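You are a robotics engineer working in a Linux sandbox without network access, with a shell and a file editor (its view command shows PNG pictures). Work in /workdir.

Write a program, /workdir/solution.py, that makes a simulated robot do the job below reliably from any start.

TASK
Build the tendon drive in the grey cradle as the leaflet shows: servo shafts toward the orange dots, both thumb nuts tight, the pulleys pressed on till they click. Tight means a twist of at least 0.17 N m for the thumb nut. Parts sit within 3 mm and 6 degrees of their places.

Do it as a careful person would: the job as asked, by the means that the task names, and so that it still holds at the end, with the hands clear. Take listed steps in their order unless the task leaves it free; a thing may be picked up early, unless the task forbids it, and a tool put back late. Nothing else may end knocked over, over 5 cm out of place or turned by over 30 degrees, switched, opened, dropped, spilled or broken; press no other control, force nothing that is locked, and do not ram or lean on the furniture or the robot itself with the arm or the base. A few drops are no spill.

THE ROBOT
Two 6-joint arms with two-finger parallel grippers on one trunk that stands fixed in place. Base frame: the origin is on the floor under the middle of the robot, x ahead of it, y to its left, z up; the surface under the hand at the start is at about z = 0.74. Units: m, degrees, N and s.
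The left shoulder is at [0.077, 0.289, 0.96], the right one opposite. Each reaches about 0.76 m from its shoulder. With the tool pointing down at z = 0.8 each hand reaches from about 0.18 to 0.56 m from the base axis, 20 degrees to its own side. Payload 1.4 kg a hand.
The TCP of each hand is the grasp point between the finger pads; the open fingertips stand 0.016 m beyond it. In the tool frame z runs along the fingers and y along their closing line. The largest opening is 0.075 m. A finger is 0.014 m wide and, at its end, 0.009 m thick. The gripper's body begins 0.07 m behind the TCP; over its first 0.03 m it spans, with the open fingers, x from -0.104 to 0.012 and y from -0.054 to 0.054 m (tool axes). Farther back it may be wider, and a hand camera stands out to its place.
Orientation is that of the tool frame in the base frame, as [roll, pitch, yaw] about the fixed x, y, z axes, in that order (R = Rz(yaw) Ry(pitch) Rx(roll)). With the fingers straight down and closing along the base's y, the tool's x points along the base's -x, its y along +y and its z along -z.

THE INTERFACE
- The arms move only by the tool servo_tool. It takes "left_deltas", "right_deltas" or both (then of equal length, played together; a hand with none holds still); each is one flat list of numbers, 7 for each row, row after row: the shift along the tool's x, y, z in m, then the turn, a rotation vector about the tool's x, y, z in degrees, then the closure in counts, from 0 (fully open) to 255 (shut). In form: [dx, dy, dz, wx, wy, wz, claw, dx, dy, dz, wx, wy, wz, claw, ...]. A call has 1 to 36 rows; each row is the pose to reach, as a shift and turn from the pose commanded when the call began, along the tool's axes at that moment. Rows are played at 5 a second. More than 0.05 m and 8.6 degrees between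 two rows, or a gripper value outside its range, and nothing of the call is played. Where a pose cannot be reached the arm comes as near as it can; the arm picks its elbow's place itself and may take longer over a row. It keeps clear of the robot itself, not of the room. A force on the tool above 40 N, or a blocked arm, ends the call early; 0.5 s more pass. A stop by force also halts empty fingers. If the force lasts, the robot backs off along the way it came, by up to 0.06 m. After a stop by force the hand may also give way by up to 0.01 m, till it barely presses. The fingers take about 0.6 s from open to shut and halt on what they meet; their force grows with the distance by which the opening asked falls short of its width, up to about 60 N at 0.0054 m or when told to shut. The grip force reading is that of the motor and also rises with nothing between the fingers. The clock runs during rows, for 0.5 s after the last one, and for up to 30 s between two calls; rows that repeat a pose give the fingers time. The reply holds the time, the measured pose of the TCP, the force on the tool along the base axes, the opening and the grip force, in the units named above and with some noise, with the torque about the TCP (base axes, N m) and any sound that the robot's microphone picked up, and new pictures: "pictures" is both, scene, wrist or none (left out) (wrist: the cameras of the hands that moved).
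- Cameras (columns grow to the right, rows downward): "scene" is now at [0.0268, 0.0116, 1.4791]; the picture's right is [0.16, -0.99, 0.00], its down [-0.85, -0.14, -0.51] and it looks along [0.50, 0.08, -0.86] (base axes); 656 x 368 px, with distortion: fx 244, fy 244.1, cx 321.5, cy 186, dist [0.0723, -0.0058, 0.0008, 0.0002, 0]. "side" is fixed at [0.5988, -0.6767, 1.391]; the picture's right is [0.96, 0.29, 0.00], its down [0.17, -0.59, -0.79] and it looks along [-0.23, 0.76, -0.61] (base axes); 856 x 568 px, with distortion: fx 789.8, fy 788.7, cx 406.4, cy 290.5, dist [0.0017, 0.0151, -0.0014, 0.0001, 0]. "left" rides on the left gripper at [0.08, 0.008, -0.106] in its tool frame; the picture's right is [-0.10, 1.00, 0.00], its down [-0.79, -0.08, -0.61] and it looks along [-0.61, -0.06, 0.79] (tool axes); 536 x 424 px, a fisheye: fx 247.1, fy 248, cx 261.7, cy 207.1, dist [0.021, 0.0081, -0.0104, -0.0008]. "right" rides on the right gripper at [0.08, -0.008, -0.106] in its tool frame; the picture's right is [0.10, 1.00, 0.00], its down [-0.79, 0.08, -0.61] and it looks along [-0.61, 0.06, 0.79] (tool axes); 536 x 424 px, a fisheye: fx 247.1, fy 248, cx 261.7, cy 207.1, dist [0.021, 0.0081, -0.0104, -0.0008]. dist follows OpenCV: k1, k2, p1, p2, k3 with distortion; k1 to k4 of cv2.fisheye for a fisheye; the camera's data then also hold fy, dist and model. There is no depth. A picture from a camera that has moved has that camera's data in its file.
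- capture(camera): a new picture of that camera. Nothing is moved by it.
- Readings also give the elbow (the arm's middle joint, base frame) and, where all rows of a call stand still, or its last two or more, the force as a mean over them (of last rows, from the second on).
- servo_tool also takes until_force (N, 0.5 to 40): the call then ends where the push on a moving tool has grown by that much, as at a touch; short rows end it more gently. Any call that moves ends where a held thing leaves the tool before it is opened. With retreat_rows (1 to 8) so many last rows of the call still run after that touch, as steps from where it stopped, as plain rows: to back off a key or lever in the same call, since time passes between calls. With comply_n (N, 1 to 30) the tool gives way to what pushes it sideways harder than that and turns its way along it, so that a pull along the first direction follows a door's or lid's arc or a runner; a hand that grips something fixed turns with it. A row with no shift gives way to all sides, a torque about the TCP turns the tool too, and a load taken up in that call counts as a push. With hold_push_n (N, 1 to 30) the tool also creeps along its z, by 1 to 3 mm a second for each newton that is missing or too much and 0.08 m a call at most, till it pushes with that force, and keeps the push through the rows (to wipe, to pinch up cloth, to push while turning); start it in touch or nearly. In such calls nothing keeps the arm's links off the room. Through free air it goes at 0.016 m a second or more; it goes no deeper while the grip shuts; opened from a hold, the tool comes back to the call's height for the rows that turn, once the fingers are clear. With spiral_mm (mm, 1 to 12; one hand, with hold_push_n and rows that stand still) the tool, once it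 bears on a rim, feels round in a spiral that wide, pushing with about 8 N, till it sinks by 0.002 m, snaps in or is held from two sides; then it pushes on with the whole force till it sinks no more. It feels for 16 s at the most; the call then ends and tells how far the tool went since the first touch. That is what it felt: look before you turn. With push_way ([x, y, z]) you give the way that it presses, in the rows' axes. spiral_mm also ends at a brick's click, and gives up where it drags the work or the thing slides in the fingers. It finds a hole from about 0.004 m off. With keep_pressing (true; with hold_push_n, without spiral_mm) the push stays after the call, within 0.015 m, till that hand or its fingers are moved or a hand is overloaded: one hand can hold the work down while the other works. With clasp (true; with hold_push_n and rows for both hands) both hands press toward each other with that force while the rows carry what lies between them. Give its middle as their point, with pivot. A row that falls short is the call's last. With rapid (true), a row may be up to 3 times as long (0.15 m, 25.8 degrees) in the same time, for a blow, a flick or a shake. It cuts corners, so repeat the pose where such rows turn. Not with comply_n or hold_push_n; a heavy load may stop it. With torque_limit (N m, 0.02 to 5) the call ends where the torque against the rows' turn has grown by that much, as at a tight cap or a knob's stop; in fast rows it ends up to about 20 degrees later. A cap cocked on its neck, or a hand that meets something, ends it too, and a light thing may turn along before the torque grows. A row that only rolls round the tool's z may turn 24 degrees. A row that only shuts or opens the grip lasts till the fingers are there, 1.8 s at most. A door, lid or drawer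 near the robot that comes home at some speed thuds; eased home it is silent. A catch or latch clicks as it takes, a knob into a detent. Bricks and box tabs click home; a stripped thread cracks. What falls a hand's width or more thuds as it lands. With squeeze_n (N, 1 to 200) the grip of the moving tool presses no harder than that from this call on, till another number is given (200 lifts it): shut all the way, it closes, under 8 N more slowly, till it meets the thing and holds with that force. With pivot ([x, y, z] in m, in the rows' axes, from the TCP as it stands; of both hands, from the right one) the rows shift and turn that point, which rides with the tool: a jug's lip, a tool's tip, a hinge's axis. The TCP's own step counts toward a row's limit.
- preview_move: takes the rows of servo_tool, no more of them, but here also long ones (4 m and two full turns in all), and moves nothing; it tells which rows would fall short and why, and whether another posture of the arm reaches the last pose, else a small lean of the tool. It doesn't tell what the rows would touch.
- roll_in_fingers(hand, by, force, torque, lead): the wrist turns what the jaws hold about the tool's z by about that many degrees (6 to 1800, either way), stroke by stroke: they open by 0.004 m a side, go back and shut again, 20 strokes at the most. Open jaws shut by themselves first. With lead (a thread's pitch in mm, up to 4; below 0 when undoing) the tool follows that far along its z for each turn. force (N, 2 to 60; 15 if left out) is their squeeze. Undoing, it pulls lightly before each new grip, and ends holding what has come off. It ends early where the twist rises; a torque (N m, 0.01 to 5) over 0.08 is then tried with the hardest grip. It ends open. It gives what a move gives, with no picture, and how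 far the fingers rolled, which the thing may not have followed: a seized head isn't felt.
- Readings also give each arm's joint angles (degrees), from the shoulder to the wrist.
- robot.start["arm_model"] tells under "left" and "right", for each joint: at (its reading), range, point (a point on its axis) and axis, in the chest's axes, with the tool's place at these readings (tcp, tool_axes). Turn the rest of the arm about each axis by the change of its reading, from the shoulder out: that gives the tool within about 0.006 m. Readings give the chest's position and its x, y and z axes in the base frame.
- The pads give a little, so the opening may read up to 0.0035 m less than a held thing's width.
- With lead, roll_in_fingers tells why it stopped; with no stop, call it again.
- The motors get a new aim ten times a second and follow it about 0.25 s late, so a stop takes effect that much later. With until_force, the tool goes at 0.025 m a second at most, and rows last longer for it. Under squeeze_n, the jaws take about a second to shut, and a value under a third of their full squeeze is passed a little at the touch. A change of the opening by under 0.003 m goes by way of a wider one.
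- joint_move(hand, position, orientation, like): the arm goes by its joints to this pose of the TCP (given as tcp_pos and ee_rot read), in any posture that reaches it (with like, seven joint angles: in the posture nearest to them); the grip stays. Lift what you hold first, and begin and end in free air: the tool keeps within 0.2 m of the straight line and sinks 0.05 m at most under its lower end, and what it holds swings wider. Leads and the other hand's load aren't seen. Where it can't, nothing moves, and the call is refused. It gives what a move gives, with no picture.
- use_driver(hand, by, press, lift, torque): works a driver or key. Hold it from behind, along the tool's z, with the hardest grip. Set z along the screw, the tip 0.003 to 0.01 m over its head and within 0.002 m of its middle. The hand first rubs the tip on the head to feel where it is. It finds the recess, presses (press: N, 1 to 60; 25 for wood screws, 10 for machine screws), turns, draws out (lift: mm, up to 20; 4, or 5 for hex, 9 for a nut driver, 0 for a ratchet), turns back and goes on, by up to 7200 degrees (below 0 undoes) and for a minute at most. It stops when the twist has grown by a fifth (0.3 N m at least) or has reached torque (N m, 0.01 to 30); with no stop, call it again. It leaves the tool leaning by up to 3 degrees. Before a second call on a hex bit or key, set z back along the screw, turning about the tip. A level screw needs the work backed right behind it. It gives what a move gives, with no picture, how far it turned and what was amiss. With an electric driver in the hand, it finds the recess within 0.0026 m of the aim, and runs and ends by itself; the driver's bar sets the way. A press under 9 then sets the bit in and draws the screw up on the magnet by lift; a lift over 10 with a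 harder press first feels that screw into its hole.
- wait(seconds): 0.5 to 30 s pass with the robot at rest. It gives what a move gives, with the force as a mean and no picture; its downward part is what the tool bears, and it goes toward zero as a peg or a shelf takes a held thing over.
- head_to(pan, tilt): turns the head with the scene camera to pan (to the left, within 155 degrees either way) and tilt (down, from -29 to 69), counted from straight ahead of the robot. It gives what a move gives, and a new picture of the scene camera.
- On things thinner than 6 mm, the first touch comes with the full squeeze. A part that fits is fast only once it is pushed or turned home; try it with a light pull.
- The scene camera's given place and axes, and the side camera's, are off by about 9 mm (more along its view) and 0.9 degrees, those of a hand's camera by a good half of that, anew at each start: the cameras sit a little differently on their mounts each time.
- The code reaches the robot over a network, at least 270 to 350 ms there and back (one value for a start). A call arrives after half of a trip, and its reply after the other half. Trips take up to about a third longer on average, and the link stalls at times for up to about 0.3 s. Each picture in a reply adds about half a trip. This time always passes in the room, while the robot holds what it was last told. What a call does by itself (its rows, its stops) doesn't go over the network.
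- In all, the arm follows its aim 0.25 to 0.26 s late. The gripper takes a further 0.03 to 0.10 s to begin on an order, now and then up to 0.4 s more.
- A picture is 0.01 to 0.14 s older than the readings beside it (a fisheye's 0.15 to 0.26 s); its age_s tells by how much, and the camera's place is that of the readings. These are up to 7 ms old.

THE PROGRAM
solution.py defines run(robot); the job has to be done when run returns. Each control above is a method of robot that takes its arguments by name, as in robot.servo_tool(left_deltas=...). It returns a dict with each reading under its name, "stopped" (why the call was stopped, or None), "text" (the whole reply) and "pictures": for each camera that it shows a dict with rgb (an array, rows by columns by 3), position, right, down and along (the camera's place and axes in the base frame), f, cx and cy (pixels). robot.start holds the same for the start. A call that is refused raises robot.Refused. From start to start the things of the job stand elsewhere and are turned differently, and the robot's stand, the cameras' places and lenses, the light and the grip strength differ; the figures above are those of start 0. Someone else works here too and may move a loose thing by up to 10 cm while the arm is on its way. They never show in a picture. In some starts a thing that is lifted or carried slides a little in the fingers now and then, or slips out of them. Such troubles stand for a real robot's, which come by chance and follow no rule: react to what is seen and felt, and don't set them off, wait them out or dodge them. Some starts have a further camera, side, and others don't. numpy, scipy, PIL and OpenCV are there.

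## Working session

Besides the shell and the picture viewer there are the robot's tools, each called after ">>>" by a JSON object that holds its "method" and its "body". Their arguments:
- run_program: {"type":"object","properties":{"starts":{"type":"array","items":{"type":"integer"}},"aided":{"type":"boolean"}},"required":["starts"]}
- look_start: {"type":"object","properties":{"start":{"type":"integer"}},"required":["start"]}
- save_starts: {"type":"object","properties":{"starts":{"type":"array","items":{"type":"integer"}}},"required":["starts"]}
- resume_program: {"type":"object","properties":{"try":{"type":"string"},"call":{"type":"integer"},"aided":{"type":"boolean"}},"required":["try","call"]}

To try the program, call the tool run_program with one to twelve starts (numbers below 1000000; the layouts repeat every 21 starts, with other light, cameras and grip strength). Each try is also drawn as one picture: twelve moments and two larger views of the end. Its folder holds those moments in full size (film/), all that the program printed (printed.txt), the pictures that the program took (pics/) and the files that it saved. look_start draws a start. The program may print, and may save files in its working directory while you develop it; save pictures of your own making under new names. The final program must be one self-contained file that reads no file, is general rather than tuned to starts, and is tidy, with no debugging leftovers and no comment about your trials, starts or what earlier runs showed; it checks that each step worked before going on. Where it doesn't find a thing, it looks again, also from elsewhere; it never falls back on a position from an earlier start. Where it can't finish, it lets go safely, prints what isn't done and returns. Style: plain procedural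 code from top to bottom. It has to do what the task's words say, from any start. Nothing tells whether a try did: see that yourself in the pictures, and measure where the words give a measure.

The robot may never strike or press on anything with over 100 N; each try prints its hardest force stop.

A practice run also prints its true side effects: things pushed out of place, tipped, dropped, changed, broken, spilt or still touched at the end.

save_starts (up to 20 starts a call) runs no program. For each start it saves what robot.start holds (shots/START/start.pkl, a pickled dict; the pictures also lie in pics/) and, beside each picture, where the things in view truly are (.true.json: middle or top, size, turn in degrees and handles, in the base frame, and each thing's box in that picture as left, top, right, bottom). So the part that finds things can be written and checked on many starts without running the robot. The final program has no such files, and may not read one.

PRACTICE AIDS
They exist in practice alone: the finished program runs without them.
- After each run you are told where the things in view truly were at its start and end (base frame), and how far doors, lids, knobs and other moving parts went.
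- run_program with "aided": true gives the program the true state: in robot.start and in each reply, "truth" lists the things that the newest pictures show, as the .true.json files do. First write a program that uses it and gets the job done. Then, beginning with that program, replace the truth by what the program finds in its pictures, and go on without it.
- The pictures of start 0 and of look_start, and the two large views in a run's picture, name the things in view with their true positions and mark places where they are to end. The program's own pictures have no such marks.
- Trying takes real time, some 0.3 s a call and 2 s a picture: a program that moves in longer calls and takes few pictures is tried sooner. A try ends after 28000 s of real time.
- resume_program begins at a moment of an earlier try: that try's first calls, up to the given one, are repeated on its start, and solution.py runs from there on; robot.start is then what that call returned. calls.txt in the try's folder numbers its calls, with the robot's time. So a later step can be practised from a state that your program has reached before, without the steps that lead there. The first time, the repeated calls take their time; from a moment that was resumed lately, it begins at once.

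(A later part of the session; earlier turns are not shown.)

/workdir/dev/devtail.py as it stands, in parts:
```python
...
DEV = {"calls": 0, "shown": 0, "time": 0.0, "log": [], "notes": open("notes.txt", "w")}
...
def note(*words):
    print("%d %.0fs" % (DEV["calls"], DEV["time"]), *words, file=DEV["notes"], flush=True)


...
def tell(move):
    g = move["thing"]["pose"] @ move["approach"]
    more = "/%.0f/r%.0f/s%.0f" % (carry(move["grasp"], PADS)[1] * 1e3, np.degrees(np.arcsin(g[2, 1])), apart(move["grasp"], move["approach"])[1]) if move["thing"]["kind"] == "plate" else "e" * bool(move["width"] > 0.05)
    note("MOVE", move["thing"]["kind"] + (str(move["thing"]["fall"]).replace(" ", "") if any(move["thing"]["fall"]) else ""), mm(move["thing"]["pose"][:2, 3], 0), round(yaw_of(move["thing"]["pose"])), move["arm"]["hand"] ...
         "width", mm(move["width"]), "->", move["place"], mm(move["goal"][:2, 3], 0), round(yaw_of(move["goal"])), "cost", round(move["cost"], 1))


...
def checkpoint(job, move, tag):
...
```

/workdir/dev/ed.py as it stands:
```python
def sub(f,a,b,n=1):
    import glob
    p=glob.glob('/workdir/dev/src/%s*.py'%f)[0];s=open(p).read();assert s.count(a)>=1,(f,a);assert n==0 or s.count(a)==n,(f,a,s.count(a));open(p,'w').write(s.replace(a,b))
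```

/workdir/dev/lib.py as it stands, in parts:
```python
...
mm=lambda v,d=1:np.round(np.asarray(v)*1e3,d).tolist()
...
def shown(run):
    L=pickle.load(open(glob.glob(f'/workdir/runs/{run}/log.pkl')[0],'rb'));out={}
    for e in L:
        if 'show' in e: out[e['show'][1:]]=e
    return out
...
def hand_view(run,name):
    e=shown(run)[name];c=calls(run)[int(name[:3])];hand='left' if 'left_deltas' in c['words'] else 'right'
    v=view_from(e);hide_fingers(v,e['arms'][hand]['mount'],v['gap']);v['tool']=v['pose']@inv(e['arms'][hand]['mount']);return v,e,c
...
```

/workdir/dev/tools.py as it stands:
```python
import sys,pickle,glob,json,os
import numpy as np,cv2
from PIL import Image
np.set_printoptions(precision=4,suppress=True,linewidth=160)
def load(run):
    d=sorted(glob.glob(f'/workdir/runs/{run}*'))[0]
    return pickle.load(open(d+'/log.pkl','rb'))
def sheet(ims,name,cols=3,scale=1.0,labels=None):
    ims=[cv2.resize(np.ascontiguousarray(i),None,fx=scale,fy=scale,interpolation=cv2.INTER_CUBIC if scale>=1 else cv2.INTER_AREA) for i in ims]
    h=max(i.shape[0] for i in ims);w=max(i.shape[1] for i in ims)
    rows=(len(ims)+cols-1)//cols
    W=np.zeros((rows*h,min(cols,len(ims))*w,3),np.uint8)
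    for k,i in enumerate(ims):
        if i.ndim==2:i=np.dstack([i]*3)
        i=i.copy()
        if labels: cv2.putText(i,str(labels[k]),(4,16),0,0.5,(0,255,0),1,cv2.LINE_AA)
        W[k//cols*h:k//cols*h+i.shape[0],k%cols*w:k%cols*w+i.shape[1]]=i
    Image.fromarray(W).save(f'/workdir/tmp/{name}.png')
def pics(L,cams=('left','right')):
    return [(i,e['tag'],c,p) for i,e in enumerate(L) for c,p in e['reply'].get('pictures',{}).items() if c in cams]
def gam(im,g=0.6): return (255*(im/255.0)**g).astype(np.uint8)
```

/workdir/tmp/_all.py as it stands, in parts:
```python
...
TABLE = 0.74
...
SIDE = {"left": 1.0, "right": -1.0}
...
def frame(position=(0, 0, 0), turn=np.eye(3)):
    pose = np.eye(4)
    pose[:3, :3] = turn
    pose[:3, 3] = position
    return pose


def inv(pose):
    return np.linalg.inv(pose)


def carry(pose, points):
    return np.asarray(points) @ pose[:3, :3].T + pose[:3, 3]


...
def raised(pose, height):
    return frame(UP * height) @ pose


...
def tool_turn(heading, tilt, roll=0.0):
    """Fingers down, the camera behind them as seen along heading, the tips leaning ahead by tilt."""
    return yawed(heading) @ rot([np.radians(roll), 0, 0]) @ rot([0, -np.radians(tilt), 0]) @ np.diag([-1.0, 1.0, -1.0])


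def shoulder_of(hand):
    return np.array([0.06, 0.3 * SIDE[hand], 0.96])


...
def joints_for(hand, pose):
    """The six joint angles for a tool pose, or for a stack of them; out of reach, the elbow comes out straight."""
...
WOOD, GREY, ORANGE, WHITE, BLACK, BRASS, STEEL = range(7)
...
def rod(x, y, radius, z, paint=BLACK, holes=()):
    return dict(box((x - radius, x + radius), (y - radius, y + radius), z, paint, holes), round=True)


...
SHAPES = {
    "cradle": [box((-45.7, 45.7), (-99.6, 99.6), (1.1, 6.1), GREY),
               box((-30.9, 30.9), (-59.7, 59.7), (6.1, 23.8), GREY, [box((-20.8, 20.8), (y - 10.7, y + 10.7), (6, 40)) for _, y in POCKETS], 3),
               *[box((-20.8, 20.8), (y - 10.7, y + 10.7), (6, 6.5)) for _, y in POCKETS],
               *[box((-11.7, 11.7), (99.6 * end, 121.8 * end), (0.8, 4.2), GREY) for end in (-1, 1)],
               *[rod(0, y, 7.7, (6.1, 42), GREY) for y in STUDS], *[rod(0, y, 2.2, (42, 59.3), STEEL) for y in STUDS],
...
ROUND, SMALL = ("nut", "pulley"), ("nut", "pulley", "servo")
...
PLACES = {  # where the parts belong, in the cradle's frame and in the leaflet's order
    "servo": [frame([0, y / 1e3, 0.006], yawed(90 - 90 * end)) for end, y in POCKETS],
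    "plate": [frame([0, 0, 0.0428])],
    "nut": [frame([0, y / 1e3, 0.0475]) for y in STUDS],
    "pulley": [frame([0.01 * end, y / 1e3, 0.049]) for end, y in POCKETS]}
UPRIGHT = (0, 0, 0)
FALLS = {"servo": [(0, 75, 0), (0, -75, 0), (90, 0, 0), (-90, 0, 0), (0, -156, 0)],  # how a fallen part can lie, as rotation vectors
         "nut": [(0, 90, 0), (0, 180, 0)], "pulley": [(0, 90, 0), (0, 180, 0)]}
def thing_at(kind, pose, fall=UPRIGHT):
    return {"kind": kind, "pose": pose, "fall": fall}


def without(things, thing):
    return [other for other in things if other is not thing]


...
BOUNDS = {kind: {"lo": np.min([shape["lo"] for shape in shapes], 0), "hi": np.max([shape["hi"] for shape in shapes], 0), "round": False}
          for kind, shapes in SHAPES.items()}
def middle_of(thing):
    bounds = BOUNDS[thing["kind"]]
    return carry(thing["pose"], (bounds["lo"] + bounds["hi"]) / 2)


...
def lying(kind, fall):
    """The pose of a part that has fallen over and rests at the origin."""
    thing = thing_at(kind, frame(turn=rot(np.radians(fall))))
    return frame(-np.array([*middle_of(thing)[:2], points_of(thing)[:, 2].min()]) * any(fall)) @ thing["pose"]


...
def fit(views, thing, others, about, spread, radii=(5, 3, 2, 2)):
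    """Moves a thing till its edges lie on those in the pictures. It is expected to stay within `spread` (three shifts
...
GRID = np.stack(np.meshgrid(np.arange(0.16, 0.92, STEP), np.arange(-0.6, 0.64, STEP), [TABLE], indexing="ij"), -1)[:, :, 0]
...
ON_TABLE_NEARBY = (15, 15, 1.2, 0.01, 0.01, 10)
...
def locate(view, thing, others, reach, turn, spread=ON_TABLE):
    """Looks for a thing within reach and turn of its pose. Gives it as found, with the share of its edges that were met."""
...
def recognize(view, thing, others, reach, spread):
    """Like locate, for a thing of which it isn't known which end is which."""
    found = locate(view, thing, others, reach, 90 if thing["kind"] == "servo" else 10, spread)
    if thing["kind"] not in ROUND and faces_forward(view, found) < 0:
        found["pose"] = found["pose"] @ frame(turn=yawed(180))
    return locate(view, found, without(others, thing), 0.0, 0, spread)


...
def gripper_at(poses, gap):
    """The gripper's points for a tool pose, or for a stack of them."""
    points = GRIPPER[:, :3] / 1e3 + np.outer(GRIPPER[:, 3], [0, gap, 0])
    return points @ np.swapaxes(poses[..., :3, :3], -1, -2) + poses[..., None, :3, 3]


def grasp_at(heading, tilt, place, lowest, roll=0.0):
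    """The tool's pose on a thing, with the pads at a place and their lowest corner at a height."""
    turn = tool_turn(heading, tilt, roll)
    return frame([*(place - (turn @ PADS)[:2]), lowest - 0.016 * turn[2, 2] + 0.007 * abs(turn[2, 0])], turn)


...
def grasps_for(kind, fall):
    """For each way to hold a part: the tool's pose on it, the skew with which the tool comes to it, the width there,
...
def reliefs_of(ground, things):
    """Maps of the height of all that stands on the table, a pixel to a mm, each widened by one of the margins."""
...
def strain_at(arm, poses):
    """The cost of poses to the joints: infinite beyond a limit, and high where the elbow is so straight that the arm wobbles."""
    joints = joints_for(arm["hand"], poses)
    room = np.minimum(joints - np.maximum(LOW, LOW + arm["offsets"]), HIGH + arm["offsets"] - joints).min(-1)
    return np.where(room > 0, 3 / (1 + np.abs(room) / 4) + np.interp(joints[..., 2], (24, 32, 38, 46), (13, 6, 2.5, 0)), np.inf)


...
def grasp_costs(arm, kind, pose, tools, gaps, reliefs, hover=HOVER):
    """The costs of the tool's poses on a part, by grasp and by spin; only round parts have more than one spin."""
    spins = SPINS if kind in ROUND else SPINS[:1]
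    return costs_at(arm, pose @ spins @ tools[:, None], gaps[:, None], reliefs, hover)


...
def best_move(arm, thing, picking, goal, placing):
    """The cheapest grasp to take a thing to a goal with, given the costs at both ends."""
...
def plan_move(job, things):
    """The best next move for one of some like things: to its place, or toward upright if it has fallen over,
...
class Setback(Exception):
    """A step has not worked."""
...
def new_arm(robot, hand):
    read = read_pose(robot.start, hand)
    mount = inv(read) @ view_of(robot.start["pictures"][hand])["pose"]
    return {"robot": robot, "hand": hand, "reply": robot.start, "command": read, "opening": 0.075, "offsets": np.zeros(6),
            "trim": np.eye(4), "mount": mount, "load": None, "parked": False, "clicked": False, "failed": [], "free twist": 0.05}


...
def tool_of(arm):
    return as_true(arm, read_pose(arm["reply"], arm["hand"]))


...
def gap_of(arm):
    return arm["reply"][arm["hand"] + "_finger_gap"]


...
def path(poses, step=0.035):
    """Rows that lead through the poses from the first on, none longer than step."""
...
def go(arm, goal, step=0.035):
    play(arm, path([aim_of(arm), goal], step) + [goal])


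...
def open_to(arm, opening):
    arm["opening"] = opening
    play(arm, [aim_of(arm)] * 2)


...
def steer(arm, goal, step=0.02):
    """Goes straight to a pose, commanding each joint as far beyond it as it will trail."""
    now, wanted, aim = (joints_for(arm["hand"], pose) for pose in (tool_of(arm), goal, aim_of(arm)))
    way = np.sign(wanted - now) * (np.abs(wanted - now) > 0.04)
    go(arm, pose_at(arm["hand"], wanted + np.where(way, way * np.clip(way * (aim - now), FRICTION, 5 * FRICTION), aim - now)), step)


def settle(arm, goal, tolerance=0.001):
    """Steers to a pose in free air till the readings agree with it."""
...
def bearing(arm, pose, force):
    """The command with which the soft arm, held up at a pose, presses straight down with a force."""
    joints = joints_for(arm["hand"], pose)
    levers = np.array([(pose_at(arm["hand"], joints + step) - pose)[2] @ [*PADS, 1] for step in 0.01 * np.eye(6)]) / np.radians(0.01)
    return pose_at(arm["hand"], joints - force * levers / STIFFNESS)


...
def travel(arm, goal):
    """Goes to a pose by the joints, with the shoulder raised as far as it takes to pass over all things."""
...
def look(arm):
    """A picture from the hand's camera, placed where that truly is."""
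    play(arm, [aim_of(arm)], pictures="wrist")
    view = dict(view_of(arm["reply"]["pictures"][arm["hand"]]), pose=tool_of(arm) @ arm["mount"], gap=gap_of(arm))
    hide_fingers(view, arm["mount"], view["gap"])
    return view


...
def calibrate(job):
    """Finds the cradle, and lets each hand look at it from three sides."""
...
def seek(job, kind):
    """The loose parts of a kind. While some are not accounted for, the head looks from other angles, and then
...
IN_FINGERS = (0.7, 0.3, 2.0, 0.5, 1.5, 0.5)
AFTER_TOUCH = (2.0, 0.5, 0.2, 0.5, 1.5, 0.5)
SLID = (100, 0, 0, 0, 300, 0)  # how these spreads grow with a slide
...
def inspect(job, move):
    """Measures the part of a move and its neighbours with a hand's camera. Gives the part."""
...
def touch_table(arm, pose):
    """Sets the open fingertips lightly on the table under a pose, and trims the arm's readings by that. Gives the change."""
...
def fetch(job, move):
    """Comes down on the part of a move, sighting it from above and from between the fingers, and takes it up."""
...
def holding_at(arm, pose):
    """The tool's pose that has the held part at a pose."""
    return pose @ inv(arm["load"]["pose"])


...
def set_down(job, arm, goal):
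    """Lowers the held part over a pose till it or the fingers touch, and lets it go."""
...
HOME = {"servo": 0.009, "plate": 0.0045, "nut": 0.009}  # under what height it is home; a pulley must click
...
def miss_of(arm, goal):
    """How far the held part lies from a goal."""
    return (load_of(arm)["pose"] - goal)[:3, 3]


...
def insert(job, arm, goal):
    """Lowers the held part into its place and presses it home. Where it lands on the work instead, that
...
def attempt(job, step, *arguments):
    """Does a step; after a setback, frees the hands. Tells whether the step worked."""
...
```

View /workdir/tmp/a.png

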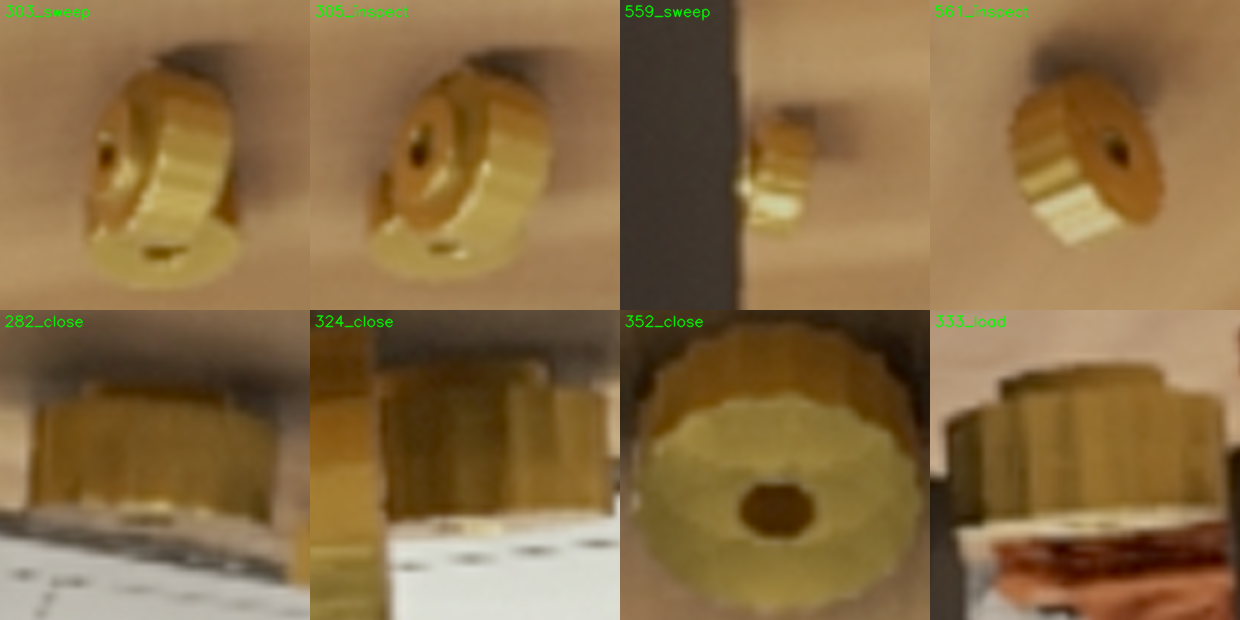

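```bash
cd /workdir; python3 - <<'E'
import sys;sys.path.insert(0,'/workdir/dev')
from ed import sub
# round parts keep their tilt in the fingers
sub('7','''    fits = [fit([view], thing_at(load["kind"], raised(tool @ load["taken"], -slide)), job["built"] + job["loose"], about,
                np.add(AFTER_TOUCH if load["touched"] else IN_FINGERS, np.multiply(SLID, abs(slide))), (4, 3, 2, 2)) for slide in slides]
''','''    spreads = np.add(AFTER_TOUCH if load["touched"] else IN_FINGERS, np.outer(np.abs(slides), SLID))
    spreads[:, 4] *= 0.25 if load["kind"] in ROUND else 1
    fits = [fit([view], thing_at(load["kind"], raised(tool @ load["taken"], -slide)), job["built"] + job["loose"], about, spread, (4, 3, 2, 2))
            for slide, spread in zip(slides, spreads)]
''')
sub('7','''            if arm["clicked"] if kind == "pulley" else miss_of(arm, goal)[2] < HOME[kind] and np.linalg.norm(miss_of(arm, aim)[:2]) < 0.005:
                return
            go(arm, bearing(arm, holding_at(arm, raised(aim, entry)), 2), 0.008)
''','''            if kind != "pulley" and miss_of(arm, goal)[2] < HOME[kind] and np.linalg.norm(miss_of(arm, aim)[:2]) < 0.005:
                return
            if not arm["clicked"]:
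                go(arm, bearing(arm, holding_at(arm, raised(aim, entry)), 2), 0.008)
            if arm["clicked"] and kind == "pulley":
                return
''')
sub('7','''        if kind == "pulley" and miss_of(arm, goal)[2] < entry / 2 and np.linalg.norm(miss_of(arm, goal)[:2]) < 0.004:
''','''        if kind == "pulley" and (arm["clicked"] or miss_of(arm, goal)[2] < entry / 2 and np.linalg.norm(miss_of(arm, goal)[:2]) < 0.004):
''')
# reach
sub('7','''def take(arm, move, pose):
    """Grips the part that lies at a pose and lifts it."""
    target = pose @ move["approach"]
    settle(arm, target, 0.0012)
''','''def within_reach(arm, pose, leeway):
    """The pose, drawn toward the shoulder by up to a leeway if the elbow would be too straight."""
    way = (shoulder_of(arm["hand"]) - pose[:3, 3]) * [1, 1, 0]
    for step in np.arange(0, leeway, 0.0005):
        nearer = frame(step * way / np.linalg.norm(way)) @ pose
        if joints_for(arm["hand"], nearer)[2] > 25 and np.isfinite(strain_at(arm, nearer)):
            return nearer
    raise Setback("the part is out of this grasp's reach")


def take(arm, move, pose):
    """Grips the part that lies at a pose and lifts it."""
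    target = pose @ move["approach"]
    settle(arm, within_reach(arm, target, 0.005), 0.0012)
''')
sub('7','''    if abs(gap_of(arm) - move["width"] + 0.001) > 0.004:
        raise Setback(f"the fingers missed the {move['thing']['kind']}")''','''    if not grips(arm, move):
        raise Setback(f"the fingers missed the {move['thing']['kind']}")''')
sub('7','''        if abs(gap_of(arm) - move["width"] + 0.001) > 0.004:
''','''        if not grips(arm, move):
''')
sub('7','''def within_reach(''','''def grips(arm, move):
    """Whether the fingers stand as far apart as the part of a move is wide."""
    return -0.0045 < gap_of(arm) - move["width"] < 0.0015


def within_reach(''')
sub('7','''    if np.isinf(strain_at(arm, thing["pose"] @ approach)):
        raise Setback(f"the {thing['kind']} is out of this grasp's reach")
    settle(arm, raised(thing["pose"] @ approach, 0.02), 0.002)
    heights = gripper_at(thing["pose"] @ approach, move["gap"])[:, 2] - TABLE
''','''    target = within_reach(arm, thing["pose"] @ approach, 0.015)
    settle(arm, raised(target, 0.02), 0.002)
    heights = gripper_at(target, move["gap"])[:, 2] - TABLE
''')
sub('7','''touch_table(arm, thing["pose"] @ approach)), 0.3''','''touch_table(arm, target)), 0.3''')
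sub('7','''        steer(arm, raised(thing["pose"] @ approach, 0.003), 0.008)''','''        steer(arm, raised(target, 0.003), 0.008)''')
# reachable table only
sub('6','''    """Where a part may lie: on the table around the cradle, but not where a hand has looked for it in vain."""
    bare = (job["ground"] == 0) & (np.linalg.norm(GRID - job["built"][0]["pose"][:3, 3], axis=-1) < 0.48)
''','''    """Where a part may lie: on the table around the cradle and within reach, but not where a hand has looked for it in vain."""
    bare = (job["ground"] == 0) & (np.linalg.norm(GRID - job["built"][0]["pose"][:3, 3], axis=-1) < 0.48)
    bare &= np.any([np.linalg.norm(GRID - shoulder_of(hand), axis=-1) < 0.77 for hand in SIDE], axis=0)
''')
# fallen grasps
sub('4','''        lie, width = lying(kind, fall), 2 * BOUNDS[kind]["hi"][0 if fall[0] else 1]
        *place, height = carry(lie, [0, 0, 0.0287 if kind == "servo" else 0.008])
        rows = [(inv(lie) @ grasp_at(heading + fall[0], tilt, place, max(0.002, height - 0.011)), 0, width, width + 0.014, abs(tilt - 10) / 20, False)
                for heading in (0, 180) for tilt in np.arange(-32, 55, 3)]
''','''        lie, size = lying(kind, fall), BOUNDS[kind]["hi"] * [2, 2, 1]
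        *place, height = carry(lie, [0, 0, 0.0287 if kind == "servo" else 0.007])
        ways = [(fall[0], size[0 if fall[0] else 1])] + [(90, size[2])] * (kind in ROUND and fall[1] == 90)
        rows = [(inv(lie) @ grasp_at(heading + turn, tilt, place, max(0.002, height - 0.011, tilt / 1e3 - 0.051)), 0, width, width + 0.014,
                 abs(tilt - 10) / 20, False) for turn, width in ways for heading in (0, 180) for tilt in np.arange(-32, 59, 3)]
''')
sub('2','''    "nut": [rod(0, 0, 12.2, (3.3, 13.3), BRASS, [rod(0, 0, 3, (-1, 20))])],''','''    "nut": [rod(0, 0, radius, z, BRASS, [rod(0, 0, 3, (-1, 20))]) for radius, z in ((12.2, (3.3, 13.3)), (7, (0, 3.3)))],''')
sub('3','''    found = max(tries, key=lambda each: each["share"] + 0.05 * (each is tries[0]))
''','''    found = max(tries, key=lambda each: each["share"] + 0.05 * (each is tries[0]))
    if kind == "nut" and recognize(view, thing_at("pulley", spot), others, 0.02, ON_TABLE_NEARBY)["share"] > found["share"] + 0.1:
        found["share"] = 0.0
''')
E
cat > tmp/t46.py <<'E'
import sys;sys.path.insert(0,'/workdir/dev')
from lib import *
# hub or no hub: shares and shifts in logged nut views
old=[SHAPES['nut'][0]];new=list(SHAPES['nut']);R={}
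for run in ('028_start66','028_start72','028_start60','028_start79','026_start46','026_start58','026_start56'):
    S=shown(run)
    for name,e in S.items():
        tag=name[4:]
        if tag in('inspect','above','close','load','check') and e['things'] and e['things'][0]['kind']=='nut' and e['things'][0]['share']>0.4 and not any(e['things'][0]['fall']):
            v,e,c=hand_view(run,name);th=e['things'][0];out=[]
            for sh in (old,new):
                SHAPES['nut']=sh;f=fit([v],th,e['others'],frame(middle_of(th)),(3,3,2,.01,.01,3),(4,3,2,2));out.append(f)
            extra=''
            if tag=='inspect':
                spot=frame([*th['pose'][:2,3],TABLE])
                extra=[round(locate(v,thing_at('nut',spot@lying('nut',fall),fall),e['others'],0.035,180)['share'],2) for fall in FALLS['nut']]+[round(recognize(v,thing_at('pulley',spot),e['others'],0.02,ON_TABLE_NEARBY)['share'],2)]
                print(run,name,round(out[0]['share'],2),round(out[1]['share'],2),[float(x) for x in extra])
            R.setdefault(tag,[]).append((out[0]['share'],out[1]['share'],*np.abs(mm((out[1]['pose']-out[0]['pose'])[:3,3]))))
for k,r in R.items(): print(k,len(r),np.round(np.mean(r,0),2),np.round(np.min(r,0)[:2],2),np.round(np.max(r,0)[2:],1))
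E
python3 tmp/t46.py
```

```text
028_start66 252_inspect 0.9 0.9 [0.39, 0.81, 0.22]
028_start66 275_inspect 0.85 0.85 [0.38, 0.73, 0.19]
028_start66 316_inspect 0.66 0.66 [0.4, 0.52, 0.21]
028_start66 345_inspect 0.86 0.88 [0.4, 0.76, 0.27]
028_start66 503_inspect 0.52 0.52 [0.43, 0.63, 1.0]
028_start72 204_inspect 0.87 0.88 [0.31, 0.75, 0.19]
028_start72 366_inspect 0.85 0.85 [0.56, 0.7, 0.17]
028_start60 171_inspect 0.84 0.84 [0.45, 0.76, 0.26]
028_start60 302_inspect 0.87 0.87 [0.43, 0.68, 0.19]
028_start79 183_inspect 0.89 0.91 [0.18, 0.79, 0.25]
028_start79 312_inspect 0.95 0.95 [0.53, 0.79, 0.23]
028_start79 341_inspect 0.88 0.88 [0.4, 0.79, 0.31]
026_start46 206_inspect 0.96 0.99 [0.38, 0.84, 0.25]
026_start46 339_inspect 0.91 0.91 [0.59, 0.7, 0.23]
026_start46 369_inspect 0.96 0.97 [0.41, 0.84, 0.26]
026_start58 179_inspect 0.91 0.91 [0.34, 0.79, 0.23]
026_start58 308_inspect 0.96 0.96 [0.41, 0.81, 0.18]
026_start58 336_inspect 0.87 0.86 [0.42, 0.79, 0.27]
026_start56 239_inspect 0.98 0.99 [0.46, 0.86, 0.29]
026_start56 375_inspect 0.91 0.91 [0.59, 0.79, 0.22]
026_start56 385_inspect 0.94 0.94 [0.39, 0.84, 0.23]
inspect 21 [0.87 0.88 0.   0.   0.  ] [0.52 0.52] [0. 0. 0.]
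above 20 [0.79 0.8  0.   0.   0.  ] [0.55 0.55] [0.  0.  0.1]
close 20 [0.55 0.56 0.   0.02 0.02] [0.17 0.16] [0.1 0.1 0.2]
load 36 [0.79 0.82 0.03 0.04 0.03] [0.47 0.39] [0.5 1.3 0.5]
check 12 [0.89 0.89 0.   0.   0.  ] [0.77 0.77] [0. 0. 0.]
```

```bash
cd /workdir; cat > dev/x10.py <<'E'
def tip_to(job, thing, angle):
    kind = thing["kind"]
    grasps, reliefs = grasps_for(kind, thing["fall"]), reliefs_of(job["ground"], job["built"] + without(job["loose"], thing))
    picking = {arm["hand"]: grasp_costs(arm, kind, thing["pose"], grasps["approach"], grasps["gap"], reliefs) for arm in job["arms"]}
    return min((best_move(arm, thing, picking[arm["hand"]], goal, grasp_costs(arm, kind, raised(goal, 0.004), grasps["pose"], grasps["gap"], reliefs))
                for goal in free_spots(job, kind, (0, angle, 0), reliefs) for arm in job["arms"]), key=lambda move: move["cost"])


def truths(job, kind):
    for arm in job["arms"]:
        if not arm["parked"]:
            look(arm)
            note("TRUE", [(mm(t["centre"], 0).tolist(), t["yaw"], t["tilt"]) for t in arm["reply"].get("truth", []) if kind in t["name"]])


def force_fall(job, kind, angle):
    things = seek(job, kind)
    thing = min(things, key=lambda t: t["pose"][0, 3] - any(t["fall"]) - (kind in job["drops"] and np.linalg.norm(middle_of(t) - job["drops"][kind]) < 0.04))
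    move = tip_to(job, thing, angle)
    tell(move)
    move = tip_to(job, inspect(job, move if np.isfinite(move["cost"]) else plan_move(job, [thing])), angle)
    tell(move)
    if np.isinf(move["cost"]):
        raise Setback("cannot tip")
    fetch(job, move)
    set_down(job, move["arm"], move["goal"])
    truths(job, kind)


DONE = []


def install(job, move):
    """Tumbles the part instead."""
    arm, kind = move["arm"], move["thing"]["kind"]
    note("UPRIGHT", kind)
    truths(job, kind)
    DONE.append(kind)
    reliefs = reliefs_of(job["ground"], job["built"] + job["loose"])
    spots = free_spots(job, kind, UPRIGHT, reliefs)
    rng = np.random.default_rng(len(DONE) + DEV["calls"])
    for k in rng.permutation(len(spots)):
        spot = spots[k][:3, 3]
        heading = np.degrees(np.arctan2(*(spot - shoulder_of(arm["hand"]))[1::-1]))
        pose = frame(spot + [0, 0, 0.075], tool_turn(heading, 50))
        if strain_at(arm, pose) < 2 and spot[0] > 0.42:
            break
    travel(arm, pose)
    arm["load"] = None
    open_to(arm, 0.05)
    job["drops"][kind], job["in vain"][kind] = np.array([*tool_of(arm)[:2, 3], TABLE]), []
    truths(job, kind)


def run(robot):
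    job = {"robot": robot, "arms": [new_arm(robot, hand) for hand in SIDE], "built": [], "loose": [], "begun": None,
           "ground": np.zeros(GRID.shape[:2], np.float32), "drops": {}, "drawn": False, "in vain": {kind: [] for kind in PLACES}}
    calibrate(job)
    for kind in ("pulley", "nut"):
        checkpoint(job, None, kind)
        attempt(job, force_fall, kind, 85)
        checkpoint(job, None, kind)
        attempt(job, force_fall, kind, 170)
        for _ in range(7):
            checkpoint(job, None, kind)
            attempt(job, move_next, kind)
E
python3 dev/build.py dev/x10.py; cat dev/build.py
```

```text
import sys,glob,re
src=''.join(open(f).read() for f in sorted(glob.glob('/workdir/dev/src/*.py')))
if len(sys.argv)>1 and sys.argv[1]=='final':
    src=''.join(l for l in src.splitlines(True) if not l.rstrip().endswith('# dev'))
    src=re.sub(r'\n{4,}','\n\n\n',src)
else:
    for extra in sys.argv[1:]: src+='\n\n'+open(extra).read()
    src+=open('/workdir/dev/devtail.py').read()
open('/workdir/solution.py','w').write(src)
compile(src,'solution.py','exec')
```

```bash
cd /workdir && ls && wc -l dev/src/*.py && cat dev/x10.py && cat dev/devtail.py
```

```text
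dev
pics
runs
shots
solution.py
start0
tmp
  116 dev/src/1_geometry.py
  141 dev/src/2_shapes.py
  295 dev/src/3_vision.py
  188 dev/src/4_planning.py
  195 dev/src/5_arms.py
  155 dev/src/6_survey.py
  352 dev/src/7_handling.py
   85 dev/src/8_run.py
 1527 total
def tip_to(job, thing, angle):
    kind = thing["kind"]
    grasps, reliefs = grasps_for(kind, thing["fall"]), reliefs_of(job["ground"], job["built"] + without(job["loose"], thing))
    picking = {arm["hand"]: grasp_costs(arm, kind, thing["pose"], grasps["approach"], grasps["gap"], reliefs) for arm in job["arms"]}
    return min((best_move(arm, thing, picking[arm["hand"]], goal, grasp_costs(arm, kind, raised(goal, 0.004), grasps["pose"], grasps["gap"], reliefs))
                for goal in free_spots(job, kind, (0, angle, 0), reliefs) for arm in job["arms"]), key=lambda move: move["cost"])


def truths(job, kind):
    for arm in job["arms"]:
        if not arm["parked"]:
            look(arm)
            note("TRUE", [(mm(t["centre"], 0).tolist(), t["yaw"], t["tilt"]) for t in arm["reply"].get("truth", []) if kind in t["name"]])


def force_fall(job, kind, angle):
    things = seek(job, kind)
    thing = min(things, key=lambda t: t["pose"][0, 3] - any(t["fall"]) - (kind in job["drops"] and np.linalg.norm(middle_of(t) - job["drops"][kind]) < 0.04))
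    move = tip_to(job, thing, angle)
    tell(move)
    move = tip_to(job, inspect(job, move if np.isfinite(move["cost"]) else plan_move(job, [thing])), angle)
    tell(move)
    if np.isinf(move["cost"]):
        raise Setback("cannot tip")
    fetch(job, move)
    set_down(job, move["arm"], move["goal"])
    truths(job, kind)


DONE = []


def install(job, move):
    """Tumbles the part instead."""
    arm, kind = move["arm"], move["thing"]["kind"]
    note("UPRIGHT", kind)
    truths(job, kind)
    DONE.append(kind)
    reliefs = reliefs_of(job["ground"], job["built"] + job["loose"])
    spots = free_spots(job, kind, UPRIGHT, reliefs)
    rng = np.random.default_rng(len(DONE) + DEV["calls"])
    for k in rng.permutation(len(spots)):
        spot = spots[k][:3, 3]
        heading = np.degrees(np.arctan2(*(spot - shoulder_of(arm["hand"]))[1::-1]))
        pose = frame(spot + [0, 0, 0.075], tool_turn(heading, 50))
        if strain_at(arm, pose) < 2 and spot[0] > 0.42:
            break
    travel(arm, pose)
    arm["load"] = None
    open_to(arm, 0.05)
    job["drops"][kind], job["in vain"][kind] = np.array([*tool_of(arm)[:2, 3], TABLE]), []
    truths(job, kind)


def run(robot):
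    job = {"robot": robot, "arms": [new_arm(robot, hand) for hand in SIDE], "built": [], "loose": [], "begun": None,
           "ground": np.zeros(GRID.shape[:2], np.float32), "drops": {}, "drawn": False, "in vain": {kind: [] for kind in PLACES}}
    calibrate(job)
    for kind in ("pulley", "nut"):
        checkpoint(job, None, kind)
        attempt(job, force_fall, kind, 85)
        checkpoint(job, None, kind)
        attempt(job, force_fall, kind, 170)
        for _ in range(7):
            checkpoint(job, None, kind)
            attempt(job, move_next, kind)


# ================================================================ development only
import pickle, time, traceback
DEV = {"calls": 0, "shown": 0, "time": 0.0, "log": [], "notes": open("notes.txt", "w")}
np.set_printoptions(suppress=True, linewidth=200, legacy="1.25")


def mm(value, digits=1):
    return np.round(np.asarray(value) * 1e3, digits)


def note(*words):
    print("%d %.0fs" % (DEV["calls"], DEV["time"]), *words, file=DEV["notes"], flush=True)


def sound(arm):
    return [line for line in arm["reply"]["text"].split("\n") if not any(line.startswith(key) for key in ("time_s", "left_", "right_", "chest", "head"))]


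CP = {0:(.436,0),1:(.486,.05),2:(.436,0),3:(.486,0),4:(.486,.05),5:(.436,0),6:(.385,.15),7:(.436,0),8:(.536,0),9:(.486,.05),10:(.436,.15),11:(.486,.15),12:(.486,0),13:(.385,.05),14:(.486,0),15:(.436,.05),16:(.486,0),17:(.436,.10),18:(.385,.10),19:(.385,.05),20:(.436,.10)}
TRUE_NAMES = {"servo": ("servo", 0.025), "plate": ("clamp plate", 0.0025), "nut": ("thumb nut", 0.0065), "pulley": ("tendon pulley", 0.007)}


def truth_miss(arm, thing):
    truth, job = arm["reply"].get("truth"), DEV.get("job")
    if not truth or not job:
        return ""
    cradle = job["built"][0]["pose"]
    if "CP" not in DEV:
        DEV["CP"] = min(CP.values(), key=lambda p: np.linalg.norm(cradle[:2, 3] - p))
    name, height = TRUE_NAMES[thing["kind"]]
    mine = carry(frame([*DEV["CP"], 0.74]) @ inv(cradle) @ thing["pose"], [0, 0, height])
    near = [t for t in truth if t["name"] == name]
    if not near:
        return "no truth"
    t = min(near, key=lambda t: np.linalg.norm(mine - t["centre"]))
    return "ERR %s true %s tilt %s" % (mm(mine - t["centre"]), mm(np.subtract(t["centre"], [*DEV["CP"], 0.74 + height]), 1), t["tilt"])


def true_yaw(arm, axis, new=True):
    if "truth" not in arm["robot"].start:
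        return 0
    if new:
        look(arm)
    return ([round(t["yaw"]) for t in arm["reply"].get("truth", []) if t["name"] == "thumb nut" and abs(t["centre"][1] - axis[1]) < 0.03 and t["centre"][2] > 0.78] + [None])[0]


def tell(move):
    g = move["thing"]["pose"] @ move["approach"]
    more = "/%.0f/r%.0f/s%.0f" % (carry(move["grasp"], PADS)[1] * 1e3, np.degrees(np.arcsin(g[2, 1])), apart(move["grasp"], move["approach"])[1]) if move["thing"]["kind"] == "plate" else "e" * bool(move["width"] > 0.05)
    note("MOVE", move["thing"]["kind"] + (str(move["thing"]["fall"]).replace(" ", "") if any(move["thing"]["fall"]) else ""), mm(move["thing"]["pose"][:2, 3], 0), round(yaw_of(move["thing"]["pose"])), move["arm"]["hand"], "tilt", "%.0f%s" % (np.degrees(np.arcsin(-g[2, 0])), more),
         "width", mm(move["width"]), "->", move["place"], mm(move["goal"][:2, 3], 0), round(yaw_of(move["goal"])), "cost", round(move["cost"], 1))


def show(tag, view, things, others=()):
    scale = 2
    image = cv2.resize((255 * (np.clip(view["rgb"] * 0.85, 0, 255) / 255) ** 0.7).astype(np.uint8), None, fx=scale, fy=scale, interpolation=cv2.INTER_CUBIC)
    for thing in things:
        own, _, _, weight = edges_of(view, thing, list(things) + list(others), 3.0)
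        for (u, v), w in zip((project(view, carry(thing["pose"], own)) + 0.5) * scale - 0.5, weight):
            cv2.circle(image, (int(u * 16), int(v * 16)), 10, (0, 255, 0) if w > 0.9 else (0, 160, 255), -1, cv2.LINE_AA, 4)
    name = "v%03d_%s" % (DEV["calls"], tag)
    cv2.imwrite(name + ".jpg", image[..., ::-1], [cv2.IMWRITE_JPEG_QUALITY, 88])
    slim = {key: value for key, value in view.items() if key in ("pose", "lens", "gap")}
    DEV["log"].append({"show": name, "view": slim, "picture": DEV["picture"], "things": pickle.loads(pickle.dumps(list(things))), "others": pickle.loads(pickle.dumps(list(others))),
                       "arms": {arm["hand"]: pickle.loads(pickle.dumps({key: arm[key] for key in ("mount", "offsets", "trim", "load")})) for arm in DEV.get("arms", ())}})


def checkpoint(job, move, tag):
    note("CHECKPOINT", tag)
    DEV["job"] = job
    robot = job["robot"]
    for holder in (job, *job["arms"]):
        holder["robot"] = None
    for arm in job["arms"]:
        arm["reply"] = dict(arm["reply"], pictures={})
    pickle.dump((job, move), open("state%03d.pkl" % DEV["calls"], "wb"))
    for holder in (job, *job["arms"]):
        holder["robot"] = robot


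def restore(robot, name):
    job, move = pickle.loads(name) if isinstance(name, bytes) else pickle.load(open(name, "rb"))
    for holder in (job, *job["arms"]):
        holder["robot"] = robot
    DEV["arms"], DEV["job"] = job["arms"], job
    return job, move


class Logged:
    def __init__(self, robot):
        self.robot, self.start, self.Refused = robot, robot.start, robot.Refused

    def __getattr__(self, name):
        def call(**words):
            reply = getattr(self.robot, name)(**words)
            DEV["calls"] += 1
            DEV["time"] = reply.get("time_s", DEV["time"])
            for camera, picture in reply.get("pictures", {}).items():
                DEV["picture"] = dict(picture, rgb=cv2.imencode(".png", picture["rgb"])[1])
            DEV["log"].append({"call": DEV["calls"], "name": name, "words": words, "reply": dict(reply, pictures={})})
            return reply
        return call


real_run, real_new_arm = run, new_arm


def new_arm(robot, hand):
    arm = real_new_arm(robot, hand)
    DEV.setdefault("arms", []).append(arm)
    return arm


def run(robot):
    began = time.time()
    try:
        real_run(Logged(robot))
    except Exception:
        note(traceback.format_exc())
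        print(traceback.format_exc().splitlines()[-1][:150])
    finally:
        pickle.dump(DEV["log"], open("log.pkl", "wb"))
        print("calls", DEV["calls"], "sim", DEV["time"], "real", round(time.time() - began), "cpu", round(time.process_time()))
```

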